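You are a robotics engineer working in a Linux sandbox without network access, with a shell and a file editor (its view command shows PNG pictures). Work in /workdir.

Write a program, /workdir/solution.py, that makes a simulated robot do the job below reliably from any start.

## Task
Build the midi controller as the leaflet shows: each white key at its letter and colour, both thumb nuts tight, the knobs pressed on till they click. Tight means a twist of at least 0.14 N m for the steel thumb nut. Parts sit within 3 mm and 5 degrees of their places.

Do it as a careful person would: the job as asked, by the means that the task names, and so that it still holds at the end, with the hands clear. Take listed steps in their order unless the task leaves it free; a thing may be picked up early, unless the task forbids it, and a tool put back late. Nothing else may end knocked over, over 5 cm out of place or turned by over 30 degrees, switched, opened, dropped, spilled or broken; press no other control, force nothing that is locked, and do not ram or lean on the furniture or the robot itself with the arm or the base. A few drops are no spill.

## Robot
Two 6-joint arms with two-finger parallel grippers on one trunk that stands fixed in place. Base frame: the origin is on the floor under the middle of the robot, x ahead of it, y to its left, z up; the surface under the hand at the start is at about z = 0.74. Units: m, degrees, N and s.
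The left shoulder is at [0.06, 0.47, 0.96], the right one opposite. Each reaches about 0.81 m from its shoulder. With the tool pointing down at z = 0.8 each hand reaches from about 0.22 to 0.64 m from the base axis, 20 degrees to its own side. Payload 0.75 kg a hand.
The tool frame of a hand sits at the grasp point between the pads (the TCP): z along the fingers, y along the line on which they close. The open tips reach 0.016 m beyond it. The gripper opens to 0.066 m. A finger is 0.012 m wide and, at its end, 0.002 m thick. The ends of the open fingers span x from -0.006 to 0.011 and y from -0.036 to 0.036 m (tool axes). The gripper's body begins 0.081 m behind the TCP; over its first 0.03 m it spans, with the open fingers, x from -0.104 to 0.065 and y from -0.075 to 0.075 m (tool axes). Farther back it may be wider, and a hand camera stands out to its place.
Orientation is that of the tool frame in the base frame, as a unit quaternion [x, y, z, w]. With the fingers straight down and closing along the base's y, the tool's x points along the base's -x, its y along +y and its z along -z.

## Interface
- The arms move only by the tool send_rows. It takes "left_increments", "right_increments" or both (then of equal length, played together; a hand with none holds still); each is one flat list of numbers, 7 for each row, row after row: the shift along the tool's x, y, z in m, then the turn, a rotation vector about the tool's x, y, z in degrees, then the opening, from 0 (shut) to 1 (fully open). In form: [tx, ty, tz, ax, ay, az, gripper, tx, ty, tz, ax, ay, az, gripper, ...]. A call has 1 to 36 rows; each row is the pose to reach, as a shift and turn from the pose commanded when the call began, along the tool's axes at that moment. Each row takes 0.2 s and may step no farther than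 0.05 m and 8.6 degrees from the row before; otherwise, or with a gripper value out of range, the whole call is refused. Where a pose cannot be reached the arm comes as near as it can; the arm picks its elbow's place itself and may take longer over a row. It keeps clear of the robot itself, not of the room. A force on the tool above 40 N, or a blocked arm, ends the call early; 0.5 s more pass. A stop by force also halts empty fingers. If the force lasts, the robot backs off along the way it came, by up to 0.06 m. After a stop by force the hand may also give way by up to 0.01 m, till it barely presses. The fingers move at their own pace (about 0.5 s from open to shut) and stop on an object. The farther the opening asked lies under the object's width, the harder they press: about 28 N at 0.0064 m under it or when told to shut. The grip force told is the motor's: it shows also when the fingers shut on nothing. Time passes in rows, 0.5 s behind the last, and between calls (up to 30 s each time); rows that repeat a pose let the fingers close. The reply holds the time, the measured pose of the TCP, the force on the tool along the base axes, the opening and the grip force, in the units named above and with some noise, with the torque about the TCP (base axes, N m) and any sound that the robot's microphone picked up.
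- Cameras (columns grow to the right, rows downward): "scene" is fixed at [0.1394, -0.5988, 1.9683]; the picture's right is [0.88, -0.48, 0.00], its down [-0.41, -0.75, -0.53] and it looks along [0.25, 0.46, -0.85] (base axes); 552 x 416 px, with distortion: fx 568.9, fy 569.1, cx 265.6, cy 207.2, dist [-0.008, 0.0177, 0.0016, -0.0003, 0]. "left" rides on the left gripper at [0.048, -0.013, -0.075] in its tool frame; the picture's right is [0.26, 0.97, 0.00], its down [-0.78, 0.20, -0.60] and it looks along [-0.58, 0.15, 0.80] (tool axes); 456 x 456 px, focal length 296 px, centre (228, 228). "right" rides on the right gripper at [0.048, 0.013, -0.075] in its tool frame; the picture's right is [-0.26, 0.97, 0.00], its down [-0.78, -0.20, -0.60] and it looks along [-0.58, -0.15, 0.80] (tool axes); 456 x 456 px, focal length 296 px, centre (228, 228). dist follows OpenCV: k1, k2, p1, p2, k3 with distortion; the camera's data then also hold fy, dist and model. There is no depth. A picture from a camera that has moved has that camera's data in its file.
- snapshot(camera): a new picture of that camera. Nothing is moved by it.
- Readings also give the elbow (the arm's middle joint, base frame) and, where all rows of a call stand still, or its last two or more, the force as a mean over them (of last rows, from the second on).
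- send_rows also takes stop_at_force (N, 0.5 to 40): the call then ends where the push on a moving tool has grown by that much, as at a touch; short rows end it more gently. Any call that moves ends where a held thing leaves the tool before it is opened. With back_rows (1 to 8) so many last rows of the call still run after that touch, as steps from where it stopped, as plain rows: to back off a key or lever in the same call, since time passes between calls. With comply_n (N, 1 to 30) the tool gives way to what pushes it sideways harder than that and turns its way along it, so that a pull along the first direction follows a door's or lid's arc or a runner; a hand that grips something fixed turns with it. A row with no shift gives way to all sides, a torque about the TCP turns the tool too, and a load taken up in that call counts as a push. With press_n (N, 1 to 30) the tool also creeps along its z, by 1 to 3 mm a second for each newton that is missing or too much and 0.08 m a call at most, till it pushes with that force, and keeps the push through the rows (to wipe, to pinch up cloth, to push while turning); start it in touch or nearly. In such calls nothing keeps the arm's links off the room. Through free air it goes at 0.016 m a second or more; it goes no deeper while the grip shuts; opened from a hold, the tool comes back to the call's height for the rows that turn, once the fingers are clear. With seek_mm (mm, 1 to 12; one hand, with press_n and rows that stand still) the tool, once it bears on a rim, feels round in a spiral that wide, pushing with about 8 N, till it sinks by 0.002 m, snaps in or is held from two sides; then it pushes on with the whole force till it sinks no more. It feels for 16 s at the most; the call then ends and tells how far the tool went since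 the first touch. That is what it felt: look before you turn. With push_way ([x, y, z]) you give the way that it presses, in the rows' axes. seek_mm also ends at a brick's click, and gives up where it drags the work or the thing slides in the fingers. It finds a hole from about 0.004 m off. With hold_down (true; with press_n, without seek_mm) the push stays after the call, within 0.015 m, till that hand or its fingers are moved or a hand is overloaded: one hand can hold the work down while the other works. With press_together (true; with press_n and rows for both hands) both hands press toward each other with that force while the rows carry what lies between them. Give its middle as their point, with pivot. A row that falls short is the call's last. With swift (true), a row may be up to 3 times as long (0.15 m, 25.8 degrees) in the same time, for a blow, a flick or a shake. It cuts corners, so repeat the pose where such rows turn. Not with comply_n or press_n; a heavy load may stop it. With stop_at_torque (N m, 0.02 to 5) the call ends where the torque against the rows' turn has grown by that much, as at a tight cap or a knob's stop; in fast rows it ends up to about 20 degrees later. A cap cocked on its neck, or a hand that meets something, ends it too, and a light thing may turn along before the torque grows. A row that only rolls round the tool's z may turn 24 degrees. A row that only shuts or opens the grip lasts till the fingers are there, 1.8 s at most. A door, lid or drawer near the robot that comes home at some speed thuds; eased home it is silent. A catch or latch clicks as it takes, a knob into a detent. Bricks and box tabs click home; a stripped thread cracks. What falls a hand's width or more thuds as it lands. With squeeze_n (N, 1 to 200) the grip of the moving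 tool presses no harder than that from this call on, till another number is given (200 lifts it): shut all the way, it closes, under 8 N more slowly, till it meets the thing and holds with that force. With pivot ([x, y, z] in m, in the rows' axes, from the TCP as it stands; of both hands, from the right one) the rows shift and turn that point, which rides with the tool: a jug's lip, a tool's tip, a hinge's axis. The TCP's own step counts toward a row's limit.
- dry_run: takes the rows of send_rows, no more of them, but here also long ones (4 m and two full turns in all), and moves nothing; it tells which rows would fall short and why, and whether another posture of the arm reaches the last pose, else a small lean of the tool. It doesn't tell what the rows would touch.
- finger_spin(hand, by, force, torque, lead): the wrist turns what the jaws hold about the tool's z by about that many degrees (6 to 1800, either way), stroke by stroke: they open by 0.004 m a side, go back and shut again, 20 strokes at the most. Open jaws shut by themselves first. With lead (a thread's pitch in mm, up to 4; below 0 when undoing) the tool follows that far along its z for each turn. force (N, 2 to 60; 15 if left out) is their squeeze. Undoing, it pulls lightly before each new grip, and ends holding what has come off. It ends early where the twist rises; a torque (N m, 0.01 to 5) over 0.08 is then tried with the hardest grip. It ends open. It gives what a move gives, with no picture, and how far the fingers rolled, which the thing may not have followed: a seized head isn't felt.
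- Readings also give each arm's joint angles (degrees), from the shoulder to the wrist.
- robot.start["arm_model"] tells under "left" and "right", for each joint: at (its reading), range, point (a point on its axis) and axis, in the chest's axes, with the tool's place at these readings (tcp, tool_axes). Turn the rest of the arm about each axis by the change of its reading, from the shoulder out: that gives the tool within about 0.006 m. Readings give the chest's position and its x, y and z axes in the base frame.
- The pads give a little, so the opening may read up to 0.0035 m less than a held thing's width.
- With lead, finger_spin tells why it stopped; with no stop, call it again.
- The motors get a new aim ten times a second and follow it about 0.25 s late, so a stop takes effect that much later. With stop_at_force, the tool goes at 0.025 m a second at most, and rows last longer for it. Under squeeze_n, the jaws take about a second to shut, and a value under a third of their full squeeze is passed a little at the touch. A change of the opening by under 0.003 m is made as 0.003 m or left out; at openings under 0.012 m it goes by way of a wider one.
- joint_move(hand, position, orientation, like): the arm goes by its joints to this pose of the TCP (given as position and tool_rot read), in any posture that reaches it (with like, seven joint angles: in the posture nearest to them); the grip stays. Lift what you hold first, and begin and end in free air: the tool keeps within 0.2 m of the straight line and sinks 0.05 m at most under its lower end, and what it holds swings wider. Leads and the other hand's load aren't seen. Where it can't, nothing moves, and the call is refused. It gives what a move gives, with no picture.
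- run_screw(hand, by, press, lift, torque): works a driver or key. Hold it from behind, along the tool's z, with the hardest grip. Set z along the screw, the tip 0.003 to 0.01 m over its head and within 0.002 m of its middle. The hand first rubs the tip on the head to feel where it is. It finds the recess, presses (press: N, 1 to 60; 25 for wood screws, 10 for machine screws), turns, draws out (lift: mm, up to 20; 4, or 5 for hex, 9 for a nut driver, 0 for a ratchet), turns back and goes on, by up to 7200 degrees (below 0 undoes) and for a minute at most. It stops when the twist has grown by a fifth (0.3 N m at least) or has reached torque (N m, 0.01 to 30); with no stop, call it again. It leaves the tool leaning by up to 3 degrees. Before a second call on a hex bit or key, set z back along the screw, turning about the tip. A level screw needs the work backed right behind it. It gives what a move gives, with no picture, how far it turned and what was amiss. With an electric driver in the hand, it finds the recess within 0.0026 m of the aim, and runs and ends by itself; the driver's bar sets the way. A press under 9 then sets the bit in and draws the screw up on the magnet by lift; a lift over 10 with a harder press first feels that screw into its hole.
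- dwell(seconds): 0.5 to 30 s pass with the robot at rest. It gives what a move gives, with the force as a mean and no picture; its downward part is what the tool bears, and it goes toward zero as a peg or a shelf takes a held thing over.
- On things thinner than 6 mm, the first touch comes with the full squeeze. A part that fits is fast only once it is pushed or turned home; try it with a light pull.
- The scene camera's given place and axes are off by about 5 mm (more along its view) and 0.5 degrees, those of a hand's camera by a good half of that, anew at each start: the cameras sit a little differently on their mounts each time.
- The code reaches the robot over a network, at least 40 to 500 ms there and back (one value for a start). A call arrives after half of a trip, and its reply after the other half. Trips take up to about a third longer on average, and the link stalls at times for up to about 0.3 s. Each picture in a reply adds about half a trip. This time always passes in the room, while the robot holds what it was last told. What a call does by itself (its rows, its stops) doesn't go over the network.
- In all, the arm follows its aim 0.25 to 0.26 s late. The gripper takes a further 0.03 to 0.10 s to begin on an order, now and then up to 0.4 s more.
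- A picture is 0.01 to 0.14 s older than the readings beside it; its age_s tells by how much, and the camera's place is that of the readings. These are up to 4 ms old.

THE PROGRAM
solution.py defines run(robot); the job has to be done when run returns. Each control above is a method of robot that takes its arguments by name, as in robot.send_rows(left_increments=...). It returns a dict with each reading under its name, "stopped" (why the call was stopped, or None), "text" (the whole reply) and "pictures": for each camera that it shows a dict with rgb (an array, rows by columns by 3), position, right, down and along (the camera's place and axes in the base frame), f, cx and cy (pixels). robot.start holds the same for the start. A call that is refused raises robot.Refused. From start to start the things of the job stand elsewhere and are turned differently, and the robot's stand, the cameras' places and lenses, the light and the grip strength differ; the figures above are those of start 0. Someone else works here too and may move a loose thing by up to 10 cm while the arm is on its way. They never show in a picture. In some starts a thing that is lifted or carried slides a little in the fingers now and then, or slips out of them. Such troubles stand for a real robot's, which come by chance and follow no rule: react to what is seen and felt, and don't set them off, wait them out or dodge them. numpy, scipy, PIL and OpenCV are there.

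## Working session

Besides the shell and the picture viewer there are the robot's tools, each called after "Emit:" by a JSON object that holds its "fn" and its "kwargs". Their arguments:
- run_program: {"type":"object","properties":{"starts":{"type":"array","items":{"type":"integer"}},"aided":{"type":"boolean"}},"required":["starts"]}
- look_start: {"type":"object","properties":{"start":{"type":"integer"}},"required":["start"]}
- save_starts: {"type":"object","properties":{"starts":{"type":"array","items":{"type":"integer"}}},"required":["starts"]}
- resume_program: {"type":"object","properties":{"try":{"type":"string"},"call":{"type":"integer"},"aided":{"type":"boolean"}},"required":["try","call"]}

Start 0 reads:
clock: 0.0
left_position: [0.3344, 0.1139, 0.9953]
left_tool_rot: [0.002, 1.0, 0.007, -0.007]
left_contact_force: [0.6, -0.3, 0.1]
left_moment: [0.04, 0.01, 0.04]
left_gripper_width: 0.0659
left_gripper_force: 0.1
left_joint angles: [52.3, 19.2, 0.0, 76.2, 0.1, 85.7, 52.0]
left_elbow: [0.155, 0.3468, 1.2239]
right_position: [0.3956, -0.129, 0.967]
right_tool_rot: [-0.003, 1.0, -0.008, -0.008]
right_contact_force: [0.1, 0.1, 0.3]
right_moment: [-0.03, 0.04, 0.04]
right_gripper_width: 0.0659
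right_gripper_force: 0.0
right_joint angles: [45.4, 26.1, 0.0, 70.9, 0.0, 84.3, 45.1]
right_elbow: [0.19, -0.3381, 1.2031]
chest position: [-0.0001, 0.0, 0.96]
chest axes: [[1.0, 0.0, 0.0], [0.0, 1.0, 0.0], [0.0, 0.0, 1.0]]
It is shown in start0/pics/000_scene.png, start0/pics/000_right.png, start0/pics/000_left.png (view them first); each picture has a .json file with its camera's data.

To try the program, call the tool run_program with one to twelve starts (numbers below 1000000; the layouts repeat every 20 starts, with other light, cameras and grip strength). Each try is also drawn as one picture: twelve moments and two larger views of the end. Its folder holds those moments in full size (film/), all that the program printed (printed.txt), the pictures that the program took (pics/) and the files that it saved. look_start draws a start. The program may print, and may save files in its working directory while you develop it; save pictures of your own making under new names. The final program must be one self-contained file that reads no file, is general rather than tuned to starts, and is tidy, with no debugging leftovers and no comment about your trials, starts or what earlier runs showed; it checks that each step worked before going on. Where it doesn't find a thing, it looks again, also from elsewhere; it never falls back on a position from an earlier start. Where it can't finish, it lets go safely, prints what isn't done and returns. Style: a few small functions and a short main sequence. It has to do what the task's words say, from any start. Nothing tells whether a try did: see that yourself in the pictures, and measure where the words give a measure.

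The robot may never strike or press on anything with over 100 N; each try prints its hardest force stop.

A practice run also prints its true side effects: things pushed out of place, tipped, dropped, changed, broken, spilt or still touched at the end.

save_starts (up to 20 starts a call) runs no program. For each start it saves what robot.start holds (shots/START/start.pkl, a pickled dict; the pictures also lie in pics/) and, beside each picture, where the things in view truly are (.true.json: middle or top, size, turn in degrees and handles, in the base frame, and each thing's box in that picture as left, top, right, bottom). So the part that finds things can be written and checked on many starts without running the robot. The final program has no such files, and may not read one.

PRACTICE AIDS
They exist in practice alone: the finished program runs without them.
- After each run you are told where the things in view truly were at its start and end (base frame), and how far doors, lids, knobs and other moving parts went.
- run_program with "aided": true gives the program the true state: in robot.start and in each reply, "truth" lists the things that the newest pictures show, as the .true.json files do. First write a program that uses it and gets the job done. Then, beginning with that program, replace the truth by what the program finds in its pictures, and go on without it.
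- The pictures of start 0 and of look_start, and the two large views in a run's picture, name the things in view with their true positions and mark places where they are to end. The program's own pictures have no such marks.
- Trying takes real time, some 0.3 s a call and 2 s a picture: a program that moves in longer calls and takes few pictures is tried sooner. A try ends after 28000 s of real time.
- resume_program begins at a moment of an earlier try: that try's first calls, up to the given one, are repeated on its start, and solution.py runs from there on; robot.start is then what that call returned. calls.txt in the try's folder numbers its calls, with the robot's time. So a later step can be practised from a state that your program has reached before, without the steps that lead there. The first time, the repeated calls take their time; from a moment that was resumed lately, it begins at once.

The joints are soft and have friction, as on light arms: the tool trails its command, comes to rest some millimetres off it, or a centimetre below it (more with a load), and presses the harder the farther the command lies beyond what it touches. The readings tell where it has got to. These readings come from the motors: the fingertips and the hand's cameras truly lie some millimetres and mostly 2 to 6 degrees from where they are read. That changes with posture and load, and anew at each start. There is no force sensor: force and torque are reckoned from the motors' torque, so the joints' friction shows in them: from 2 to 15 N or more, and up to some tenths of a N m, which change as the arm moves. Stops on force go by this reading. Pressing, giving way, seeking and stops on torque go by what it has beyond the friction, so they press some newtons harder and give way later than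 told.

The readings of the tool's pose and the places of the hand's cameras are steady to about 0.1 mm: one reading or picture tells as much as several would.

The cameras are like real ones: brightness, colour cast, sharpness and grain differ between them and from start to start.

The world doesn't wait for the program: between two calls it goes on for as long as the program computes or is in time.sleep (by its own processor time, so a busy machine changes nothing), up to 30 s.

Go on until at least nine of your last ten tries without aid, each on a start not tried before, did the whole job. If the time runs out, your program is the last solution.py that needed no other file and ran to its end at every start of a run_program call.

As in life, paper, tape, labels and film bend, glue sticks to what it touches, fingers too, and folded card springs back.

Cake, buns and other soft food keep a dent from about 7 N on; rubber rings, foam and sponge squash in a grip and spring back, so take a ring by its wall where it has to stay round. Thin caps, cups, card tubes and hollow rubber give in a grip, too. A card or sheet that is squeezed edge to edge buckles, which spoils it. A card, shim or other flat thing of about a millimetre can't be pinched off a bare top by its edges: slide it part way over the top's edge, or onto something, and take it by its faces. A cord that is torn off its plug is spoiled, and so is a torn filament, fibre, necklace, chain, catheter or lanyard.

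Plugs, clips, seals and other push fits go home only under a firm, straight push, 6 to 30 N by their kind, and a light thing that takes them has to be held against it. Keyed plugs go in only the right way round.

```bash
cd /workdir; ls -laR . | head -50; for f in start0/pics/*.json; do echo $f; cat $f; echo; done; nproc; free -g; python3 -c "import cv2, scipy, numpy; print(cv2.__version__, scipy.__version__, numpy.__version__)"; python3 --version
```

```text
.:
total 16
drwxr-xr-x  4 agent agent 4096 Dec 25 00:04 .
drwxr-xr-x 22 root  root  4096 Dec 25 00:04 ..
drwxr-xr-x  2 agent agent 4096 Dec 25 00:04 pics
drwxr-xr-x  3 agent agent 4096 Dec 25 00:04 start0

./pics:
total 8
drwxr-xr-x 2 agent agent 4096 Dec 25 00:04 .
drwxr-xr-x 4 agent agent 4096 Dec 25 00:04 ..

./start0:
total 12
drwxr-xr-x 3 agent agent 4096 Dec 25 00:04 .
drwxr-xr-x 4 agent agent 4096 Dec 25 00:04 ..
drwxr-xr-x 2 agent agent 4096 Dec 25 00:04 pics

./start0/pics:
total 980
drwxr-xr-x 2 agent agent   4096 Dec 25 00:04 .
drwxr-xr-x 3 agent agent   4096 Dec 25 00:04 ..
-rw-r--r-- 1 agent agent    198 Jan  1  1970 000_left.json
-rw-r--r-- 1 agent agent 332992 Jan  1  1970 000_left.png
-rw-r--r-- 1 agent agent    200 Jan  1  1970 000_right.json
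-rw-r--r-- 1 agent agent 286672 Jan  1  1970 000_right.png
-rw-r--r-- 1 agent agent    277 Jan  1  1970 000_scene.json
-rw-r--r-- 1 agent agent 358251 Jan  1  1970 000_scene.png
start0/pics/000_left.json
{"position": [0.2867, 0.1004, 1.0698], "right": [-0.2495, 0.9682, 0.0191], "down": [0.7857, 0.1908, 0.5884], "along": [0.5661, 0.1619, -0.8084], "f": 295.9, "cx": 228.0, "cy": 228.0, "age_s": 0.025}
start0/pics/000_right.json
{"position": [0.3491, -0.1164, 1.0429], "right": [0.251, 0.9678, -0.0185], "down": [0.7868, -0.1929, 0.5862], "along": [0.5638, -0.1617, -0.8099], "f": 295.9, "cx": 228.0, "cy": 228.0, "age_s": 0.037}
start0/pics/000_scene.json
{"position": [0.1394, -0.5988, 1.9683], "right": [0.8785, -0.4778, 0.0], "down": [-0.4055, -0.7456, -0.5289], "along": [0.2527, 0.4646, -0.8487], "f": 568.9, "cx": 265.6, "cy": 207.2, "fy": 569.1, "dist": [-0.008, 0.0177, 0.0016, -0.0003, 0], "model": "radial", "age_s": 0.055}
2
               total        used        free      shared  buff/cache   available
Mem:               3           0           3           0           0           3
Swap:              0           0           0
4.12.0 1.16.1 2.3.5
Python 3.13.15
```

View /workdir/start0/pics/000_scene.png

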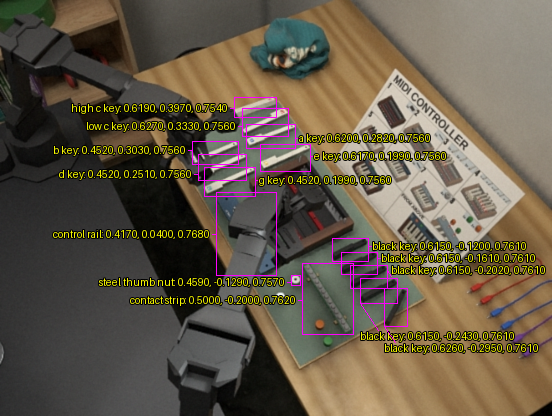

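View /workdir/start0/pics/000_right.png

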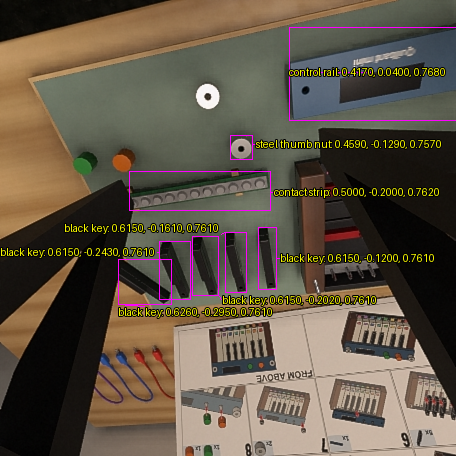

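View /workdir/start0/pics/000_left.png

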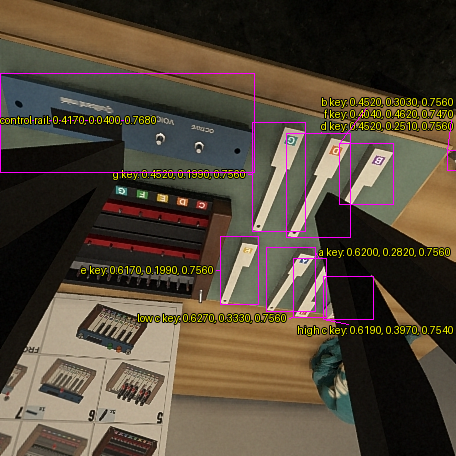

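Emit:
{"fn": "save_starts", "kwargs": {"starts": [0,1,2,3,4,5,6,7,8,9,10,11,12,13,14,15,16,17,18,19]}}

```text
shots/0: start.pkl, pics/000_scene.true.json, pics/000_right.true.json, pics/000_left.true.json
shots/1: start.pkl, pics/000_scene.true.json, pics/000_right.true.json, pics/000_left.true.json
shots/2: start.pkl, pics/000_scene.true.json, pics/000_right.true.json, pics/000_left.true.json
shots/3: start.pkl, pics/000_scene.true.json, pics/000_right.true.json, pics/000_left.true.json
shots/4: start.pkl, pics/000_scene.true.json, pics/000_right.true.json, pics/000_left.true.json
shots/5: start.pkl, pics/000_scene.true.json, pics/000_right.true.json, pics/000_left.true.json
shots/6: start.pkl, pics/000_scene.true.json, pics/000_right.true.json, pics/000_left.true.json
shots/7: start.pkl, pics/000_scene.true.json, pics/000_right.true.json, pics/000_left.true.json
shots/8: start.pkl, pics/000_scene.true.json, pics/000_right.true.json, pics/000_left.true.json
shots/9: start.pkl, pics/000_scene.true.json, pics/000_right.true.json, pics/000_left.true.json
shots/10: start.pkl, pics/000_scene.true.json, pics/000_right.true.json, pics/000_left.true.json
shots/11: start.pkl, pics/000_scene.true.json, pics/000_right.true.json, pics/000_left.true.json
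shots/12: start.pkl, pics/000_scene.true.json, pics/000_right.true.json, pics/000_left.true.json
shots/13: start.pkl, pics/000_scene.true.json, pics/000_right.true.json, pics/000_left.true.json
shots/14: start.pkl, pics/000_scene.true.json, pics/000_right.true.json, pics/000_left.true.json
shots/15: start.pkl, pics/000_scene.true.json, pics/000_right.true.json, pics/000_left.true.json
shots/16: start.pkl, pics/000_scene.true.json, pics/000_right.true.json, pics/000_left.true.json
shots/17: start.pkl, pics/000_scene.true.json, pics/000_right.true.json, pics/000_left.true.json
shots/18: start.pkl, pics/000_scene.true.json, pics/000_right.true.json, pics/000_left.true.json
shots/19: start.pkl, pics/000_scene.true.json, pics/000_right.true.json, pics/000_left.true.json
```

```bash
cd /workdir; ls -R shots/0; for f in shots/0/pics/*.true.json; do echo $f; cat $f; echo; done; python3 -c "
import pickle
d=pickle.load(open('shots/0/start.pkl','rb'))
for k,v in d.items():
    if k=='pictures':
        for c,p in v.items(): print(c,{a:(b.shape if hasattr(b,'shape') else b) for a,b in p.items()})
    else: print(k,v)
"
```

```text
shots/0:
pics
start.pkl

shots/0/pics:
000_left.json
000_left.png
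000_left.true.json
000_right.json
000_right.png
000_right.true.json
000_scene.json
000_scene.png
000_scene.true.json
shots/0/pics/000_left.true.json
{"time_s": 0.0, "things": [{"name": "contact strip", "centre": [0.5, -0.2, 0.762], "size": [0.188, 0.02, 0.009], "yaw": -90.0, "tilt": 0, "foot_top_z": [0.757, 0.766]}, {"name": "low c key", "centre": [0.627, 0.333, 0.756], "size": [0.022, 0.14, 0.015], "yaw": 92.0, "tilt": 0, "foot_top_z": [0.749, 0.764], "box": [293, 258, 326, 317]}, {"name": "black key", "centre": [0.615, -0.12, 0.761], "size": [0.012, 0.094, 0.025], "yaw": -90.0, "tilt": 0, "foot_top_z": [0.749, 0.774]}, {"name": "d key", "centre": [0.452, 0.251, 0.756], "size": [0.022, 0.14, 0.015], "yaw": -90.0, "tilt": 0, "foot_top_z": [0.749, 0.764], "box": [286, 133, 350, 237]}, {"name": "black key", "centre": [0.615, -0.161, 0.761], "size": [0.012, 0.094, 0.025], "yaw": -90.0, "tilt": 0, "foot_top_z": [0.749, 0.774]}, {"name": "e key", "centre": [0.617, 0.199, 0.756], "size": [0.022, 0.14, 0.015], "yaw": -90.0, "tilt": 0, "foot_top_z": [0.749, 0.764], "box": [220, 236, 258, 304]}, {"name": "f key", "centre": [0.404, 0.462, 0.747], "size": [0.022, 0.14, 0.015], "yaw": 149.0, "tilt": 0, "foot_top_z": [0.74, 0.755], "box": [447, 150, 456, 170]}, {"name": "black key", "centre": [0.615, -0.202, 0.761], "size": [0.012, 0.094, 0.025], "yaw": -90.0, "tilt": 0, "foot_top_z": [0.749, 0.774]}, {"name": "g key", "centre": [0.452, 0.199, 0.756], "size": [0.022, 0.14, 0.015], "yaw": -90.0, "tilt": 0, "foot_top_z": [0.749, 0.764], "box": [252, 122, 305, 231]}, {"name": "black key", "centre": [0.615, -0.243, 0.761], "size": [0.012, 0.094, 0.025], "yaw": -90.0, "tilt": 0, "foot_top_z": [0.749, 0.774]}, {"name": "a key", "centre": [0.62, 0.282, 0.756], "size": [0.022, 0.14, 0.015],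 "yaw": -93.0, "tilt": 0, "foot_top_z": [0.749, 0.764], "box": [266, 247, 315, 311]}, {"name": "black key", "centre": [0.626, -0.295, 0.761], "size": [0.012, 0.094, 0.025], "yaw": -60.0, "tilt": 0, "foot_top_z": [0.749, 0.774]}, {"name": "b key", "centre": [0.452, 0.303, 0.756], "size": [0.022, 0.14, 0.015], "yaw": -90.0, "tilt": 0, "foot_top_z": [0.749, 0.764], "box": [339, 143, 393, 204]}, {"name": "high c key", "centre": [0.619, 0.397, 0.754], "size": [0.022, 0.14, 0.015], "yaw": 82.0, "tilt": 21, "foot_top_z": [0.74, 0.768], "box": [323, 276, 373, 319]}, {"name": "control rail", "centre": [0.417, 0.04, 0.768], "size": [0.236, 0.046, 0.023], "yaw": -90.0, "tilt": 0, "foot_top_z": [0.757, 0.78], "box": [0, 73, 254, 172]}, {"name": "steel thumb nut", "centre": [0.459, -0.129, 0.757], "size": [0.021, 0.021, 0.016], "yaw": -44.0, "tilt": 0, "foot_top_z": [0.749, 0.765]}]}
shots/0/pics/000_right.true.json
{"time_s": 0.0, "things": [{"name": "contact strip", "centre": [0.5, -0.2, 0.762], "size": [0.188, 0.02, 0.009], "yaw": -90.0, "tilt": 0, "foot_top_z": [0.757, 0.766], "box": [129, 171, 270, 210]}, {"name": "low c key", "centre": [0.627, 0.333, 0.756], "size": [0.022, 0.14, 0.015], "yaw": 92.0, "tilt": 0, "foot_top_z": [0.749, 0.764]}, {"name": "black key", "centre": [0.615, -0.12, 0.761], "size": [0.012, 0.094, 0.025], "yaw": -90.0, "tilt": 0, "foot_top_z": [0.749, 0.774], "box": [258, 227, 276, 289]}, {"name": "d key", "centre": [0.452, 0.251, 0.756], "size": [0.022, 0.14, 0.015], "yaw": -90.0, "tilt": 0, "foot_top_z": [0.749, 0.764]}, {"name": "black key", "centre": [0.615, -0.161, 0.761], "size": [0.012, 0.094, 0.025], "yaw": -90.0, "tilt": 0, "foot_top_z": [0.749, 0.774], "box": [225, 232, 246, 292]}, {"name": "e key", "centre": [0.617, 0.199, 0.756], "size": [0.022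, 0.14, 0.015], "yaw": -90.0, "tilt": 0, "foot_top_z": [0.749, 0.764]}, {"name": "f key", "centre": [0.404, 0.462, 0.747], "size": [0.022, 0.14, 0.015], "yaw": 149.0, "tilt": 0, "foot_top_z": [0.74, 0.755]}, {"name": "black key", "centre": [0.615, -0.202, 0.761], "size": [0.012, 0.094, 0.025], "yaw": -90.0, "tilt": 0, "foot_top_z": [0.749, 0.774], "box": [192, 236, 218, 295]}, {"name": "g key", "centre": [0.452, 0.199, 0.756], "size": [0.022, 0.14, 0.015], "yaw": -90.0, "tilt": 0, "foot_top_z": [0.749, 0.764]}, {"name": "black key", "centre": [0.615, -0.243, 0.761], "size": [0.012, 0.094, 0.025], "yaw": -90.0, "tilt": 0, "foot_top_z": [0.749, 0.774], "box": [159, 241, 190, 299]}, {"name": "a key", "centre": [0.62, 0.282, 0.756], "size": [0.022, 0.14, 0.015], "yaw": -93.0, "tilt": 0, "foot_top_z": [0.749, 0.764]}, {"name": "black key", "centre": [0.626, -0.295, 0.761], "size": [0.012, 0.094, 0.025], "yaw": -60.0, "tilt": 0, "foot_top_z": [0.749, 0.774], "box": [118, 259, 171, 304]}, {"name": "b key", "centre": [0.452, 0.303, 0.756], "size": [0.022, 0.14, 0.015], "yaw": -90.0, "tilt": 0, "foot_top_z": [0.749, 0.764]}, {"name": "high c key", "centre": [0.619, 0.397, 0.754], "size": [0.022, 0.14, 0.015], "yaw": 82.0, "tilt": 21, "foot_top_z": [0.74, 0.768]}, {"name": "control rail", "centre": [0.417, 0.04, 0.768], "size": [0.236, 0.046, 0.023], "yaw": -90.0, "tilt": 0, "foot_top_z": [0.757, 0.78], "box": [289, 27, 456, 120]}, {"name": "steel thumb nut", "centre": [0.459, -0.129, 0.757], "size": [0.021, 0.021, 0.016], "yaw": -44.0, "tilt": 0, "foot_top_z": [0.749, 0.765], "box": [230, 135, 252, 159]}]}
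shots/0/pics/000_scene.true.json
{"time_s": 0.0, "things": [{"name": "contact strip", "centre": [0.5, -0.2, 0.762], "size": [0.188, 0.02, 0.009], "yaw": -90.0, "tilt": 0, "foot_top_z": [0.757, 0.766], "box": [302, 263, 353, 334]}, {"name": "low c key", "centre": [0.627, 0.333, 0.756], "size": [0.022, 0.14, 0.015], "yaw": 92.0, "tilt": 0, "foot_top_z": [0.749, 0.764], "box": [242, 108, 288, 136]}, {"name": "black key", "centre": [0.615, -0.12, 0.761], "size": [0.012, 0.094, 0.025], "yaw": -90.0, "tilt": 0, "foot_top_z": [0.749, 0.774], "box": [332, 238, 368, 261]}, {"name": "d key", "centre": [0.452, 0.251, 0.756], "size": [0.022, 0.14, 0.015], "yaw": -90.0, "tilt": 0, "foot_top_z": [0.749, 0.764], "box": [198, 154, 246, 180]}, {"name": "black key", "centre": [0.615, -0.161, 0.761], "size": [0.012, 0.094, 0.025], "yaw": -90.0, "tilt": 0, "foot_top_z": [0.749, 0.774], "box": [341, 252, 377, 274]}, {"name": "e key", "centre": [0.617, 0.199, 0.756], "size": [0.022, 0.14, 0.015], "yaw": -90.0, "tilt": 0, "foot_top_z": [0.749, 0.764], "box": [260, 144, 310, 171]}, {"name": "f key", "centre": [0.404, 0.462, 0.747], "size": [0.022, 0.14, 0.015], "yaw": 149.0, "tilt": 0, "foot_top_z": [0.74, 0.755]}, {"name": "black key", "centre": [0.615, -0.202, 0.761], "size": [0.012, 0.094, 0.025], "yaw": -90.0, "tilt": 0, "foot_top_z": [0.749, 0.774], "box": [350, 265, 387, 288]}, {"name": "g key", "centre": [0.452, 0.199, 0.756], "size": [0.022, 0.14, 0.015], "yaw": -90.0, "tilt": 0, "foot_top_z": [0.749, 0.764], "box": [204, 167, 255, 196]}, {"name": "black key", "centre": [0.615, -0.243, 0.761], "size": [0.012, 0.094, 0.025], "yaw": -90.0, "tilt": 0, "foot_top_z": [0.749, 0.774], "box": [360, 278, 397, 303]}, {"name": "a key", "centre": [0.62, 0.282, 0.756], "size": [0.022, 0.14, 0.015],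 "yaw": -93.0, "tilt": 0, "foot_top_z": [0.749, 0.764], "box": [246, 124, 295, 148]}, {"name": "black key", "centre": [0.626, -0.295, 0.761], "size": [0.012, 0.094, 0.025], "yaw": -60.0, "tilt": 0, "foot_top_z": [0.749, 0.774], "box": [384, 288, 407, 326]}, {"name": "b key", "centre": [0.452, 0.303, 0.756], "size": [0.022, 0.14, 0.015], "yaw": -90.0, "tilt": 0, "foot_top_z": [0.749, 0.764], "box": [192, 141, 238, 164]}, {"name": "high c key", "centre": [0.619, 0.397, 0.754], "size": [0.022, 0.14, 0.015], "yaw": 82.0, "tilt": 21, "foot_top_z": [0.74, 0.768], "box": [234, 97, 276, 117]}, {"name": "control rail", "centre": [0.417, 0.04, 0.768], "size": [0.236, 0.046, 0.023], "yaw": -90.0, "tilt": 0, "foot_top_z": [0.757, 0.78], "box": [216, 192, 276, 275]}, {"name": "steel thumb nut", "centre": [0.459, -0.129, 0.757], "size": [0.021, 0.021, 0.016], "yaw": -44.0, "tilt": 0, "foot_top_z": [0.749, 0.765], "box": [291, 275, 300, 285]}]}
stopped None
text clock: 0.0
left_position: [0.3344, 0.1139, 0.9953]
left_tool_rot: [0.002, 1.0, 0.007, -0.007]
left_contact_force: [0.6, -0.3, 0.1]
left_moment: [0.04, 0.01, 0.04]
left_gripper_width: 0.0659
left_gripper_force: 0.1
left_joint angles: [52.3, 19.2, 0.0, 76.2, 0.1, 85.7, 52.0]
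left_elbow: [0.155, 0.3468, 1.2239]
right_position: [0.3956, -0.129, 0.967]
right_tool_rot: [-0.003, 1.0, -0.008, -0.008]
right_contact_force: [0.1, 0.1, 0.3]
right_moment: [-0.03, 0.04, 0.04]
right_gripper_width: 0.0659
right_gripper_force: 0.0
right_joint angles: [45.4, 26.1, 0.0, 70.9, 0.0, 84.3, 45.1]
right_elbow: [0.19, -0.3381, 1.2031]
chest position: [-0.0001, 0.0, 0.96]
chest axes: [[1.0, 0.0, 0.0], [0.0, 1.0, 0.0], [0.0, 0.0, 1.0]]
clock 0.0
left_position [0.3344, 0.1139, 0.9953]
left_tool_rot [0.002, 1.0, 0.007, -0.007]
left_contact_force [0.6, -0.3, 0.1]
left_moment [0.04, 0.01, 0.04]
left_gripper_width 0.0659
left_gripper_force 0.1
left_joint angles [52.3, 19.2, 0.0, 76.2, 0.1, 85.7, 52.0]
left_elbow [0.155, 0.3468, 1.2239]
right_position [0.3956, -0.129, 0.967]
right_tool_rot [-0.003, 1.0, -0.008, -0.008]
right_contact_force [0.1, 0.1, 0.3]
right_moment [-0.03, 0.04, 0.04]
right_gripper_width 0.0659
right_gripper_force 0.0
right_joint angles [45.4, 26.1, 0.0, 70.9, 0.0, 84.3, 45.1]
right_elbow [0.19, -0.3381, 1.2031]
chest position [-0.0001, 0.0, 0.96]
chest axes [[1.0, 0.0, 0.0], [0.0, 1.0, 0.0], [0.0, 0.0, 1.0]]
scene {'position': (3,), 'right': (3,), 'down': (3,), 'along': (3,), 'f': 568.9, 'cx': 265.6, 'cy': 207.2, 'fy': 569.1, 'dist': (5,), 'model': 'radial', 'age_s': 0.055, 'rgb': (416, 552, 3)}
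right {'position': (3,), 'right': (3,), 'down': (3,), 'along': (3,), 'f': 295.9, 'cx': 228.0, 'cy': 228.0, 'age_s': 0.037, 'rgb': (456, 456, 3)}
left {'position': (3,), 'right': (3,), 'down': (3,), 'along': (3,), 'f': 295.9, 'cx': 228.0, 'cy': 228.0, 'age_s': 0.025, 'rgb': (456, 456, 3)}
arm_model {'left': {'at': [52.35, 19.22, 0.0, 76.25, 0.13, 85.7, 51.95], 'range': [[-175.0, 175.0], [-104.0, 70.0], [0.0, 0.0], [2.0, 178.0], [-175.0, 175.0], [-105.0, 126.0], [-175.0, 175.0]], 'point': [[0.06, 0.47, -0.048], [0.06, 0.47, 0.0], [0.06, 0.47, 0.0], [0.1547, 0.3473, 0.2637], [0.2763, 0.1896, 0.2446], [0.3371, 0.1108, 0.2351], [0.3356, 0.1124, 0.1304]], 'axis': [[0.0, 0.0, -1.0], [0.7918, 0.6108, 0.0], [0.0, 0.0, 0.0], [0.7918, 0.6108, 0.0], [-0.6081, 0.7882, 0.0953], [0.7916, 0.611, -0.0022], [0.0143, -0.0148, 0.9998]], 'slides': [False, False, False, False, False, False, False], 'tcp': [0.3343, 0.1138, 0.0354], 'tool_axes': [[-0.9999, 0.0059, 0.0136], [0.0061, 0.9999, 0.0148], [-0.0135, 0.0148, -0.9998]]}, 'right': {'at': [45.45, 26.08, 0.0, 70.93, 0.04, 84.32, 45.06], 'range': [[-175.0, 175.0], [-104.0, 70.0], [0.0, 0.0], [2.0, 178.0], [-175.0, 175.0], [-105.0, 126.0], [-175.0, 175.0]], 'point': [[0.06, -0.47, -0.048], [0.06, -0.47, 0.0], [0.06, -0.47, 0.0], [0.1901, -0.3379, 0.2433], [0.3293, -0.1964, 0.2189], [0.399, -0.1257, 0.2067], [0.3972, -0.1274, 0.1019]], 'axis': [[0.0, 0.0, 1.0], [-0.7126, 0.7016, 0.0], [0.0, 0.0, 0.0], [-0.7126, 0.7016, 0.0], [0.6963, 0.7073, -0.122], [-0.7125, 0.7016, 0.0006], [-0.0167, -0.016, -0.9997]], 'slides': [False, False, False, False, False, False, False], 'tcp': [0.3957, -0.1289, 0.007], 'tool_axes': [[-0.9999, -0.0057, 0.016], [-0.006, 0.9999, -0.0159], [-0.0159, -0.016, -0.9997]]}}
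```

```bash
cd /workdir; mkdir -p v; python3 -c "
import cv2,numpy as np
for c in ['scene','left','right']:
    im=cv2.imread(f'shots/0/pics/000_{c}.png'); cv2.imwrite(f'v/{c}0.png',cv2.resize(im,None,fx=2.5,fy=2.5,interpolation=cv2.INTER_CUBIC))
ims=[cv2.imread(f'shots/{i}/pics/000_scene.png') for i in range(20)]
for k in range(0,20,6):
    g=ims[k:k+6]
    while len(g)<6: g.append(np.zeros_like(ims[0]))
    cv2.imwrite(f'v/sc{k}.png',np.vstack([np.hstack(g[:3]),np.hstack(g[3:])]))
"
```

```text
(no output)
```

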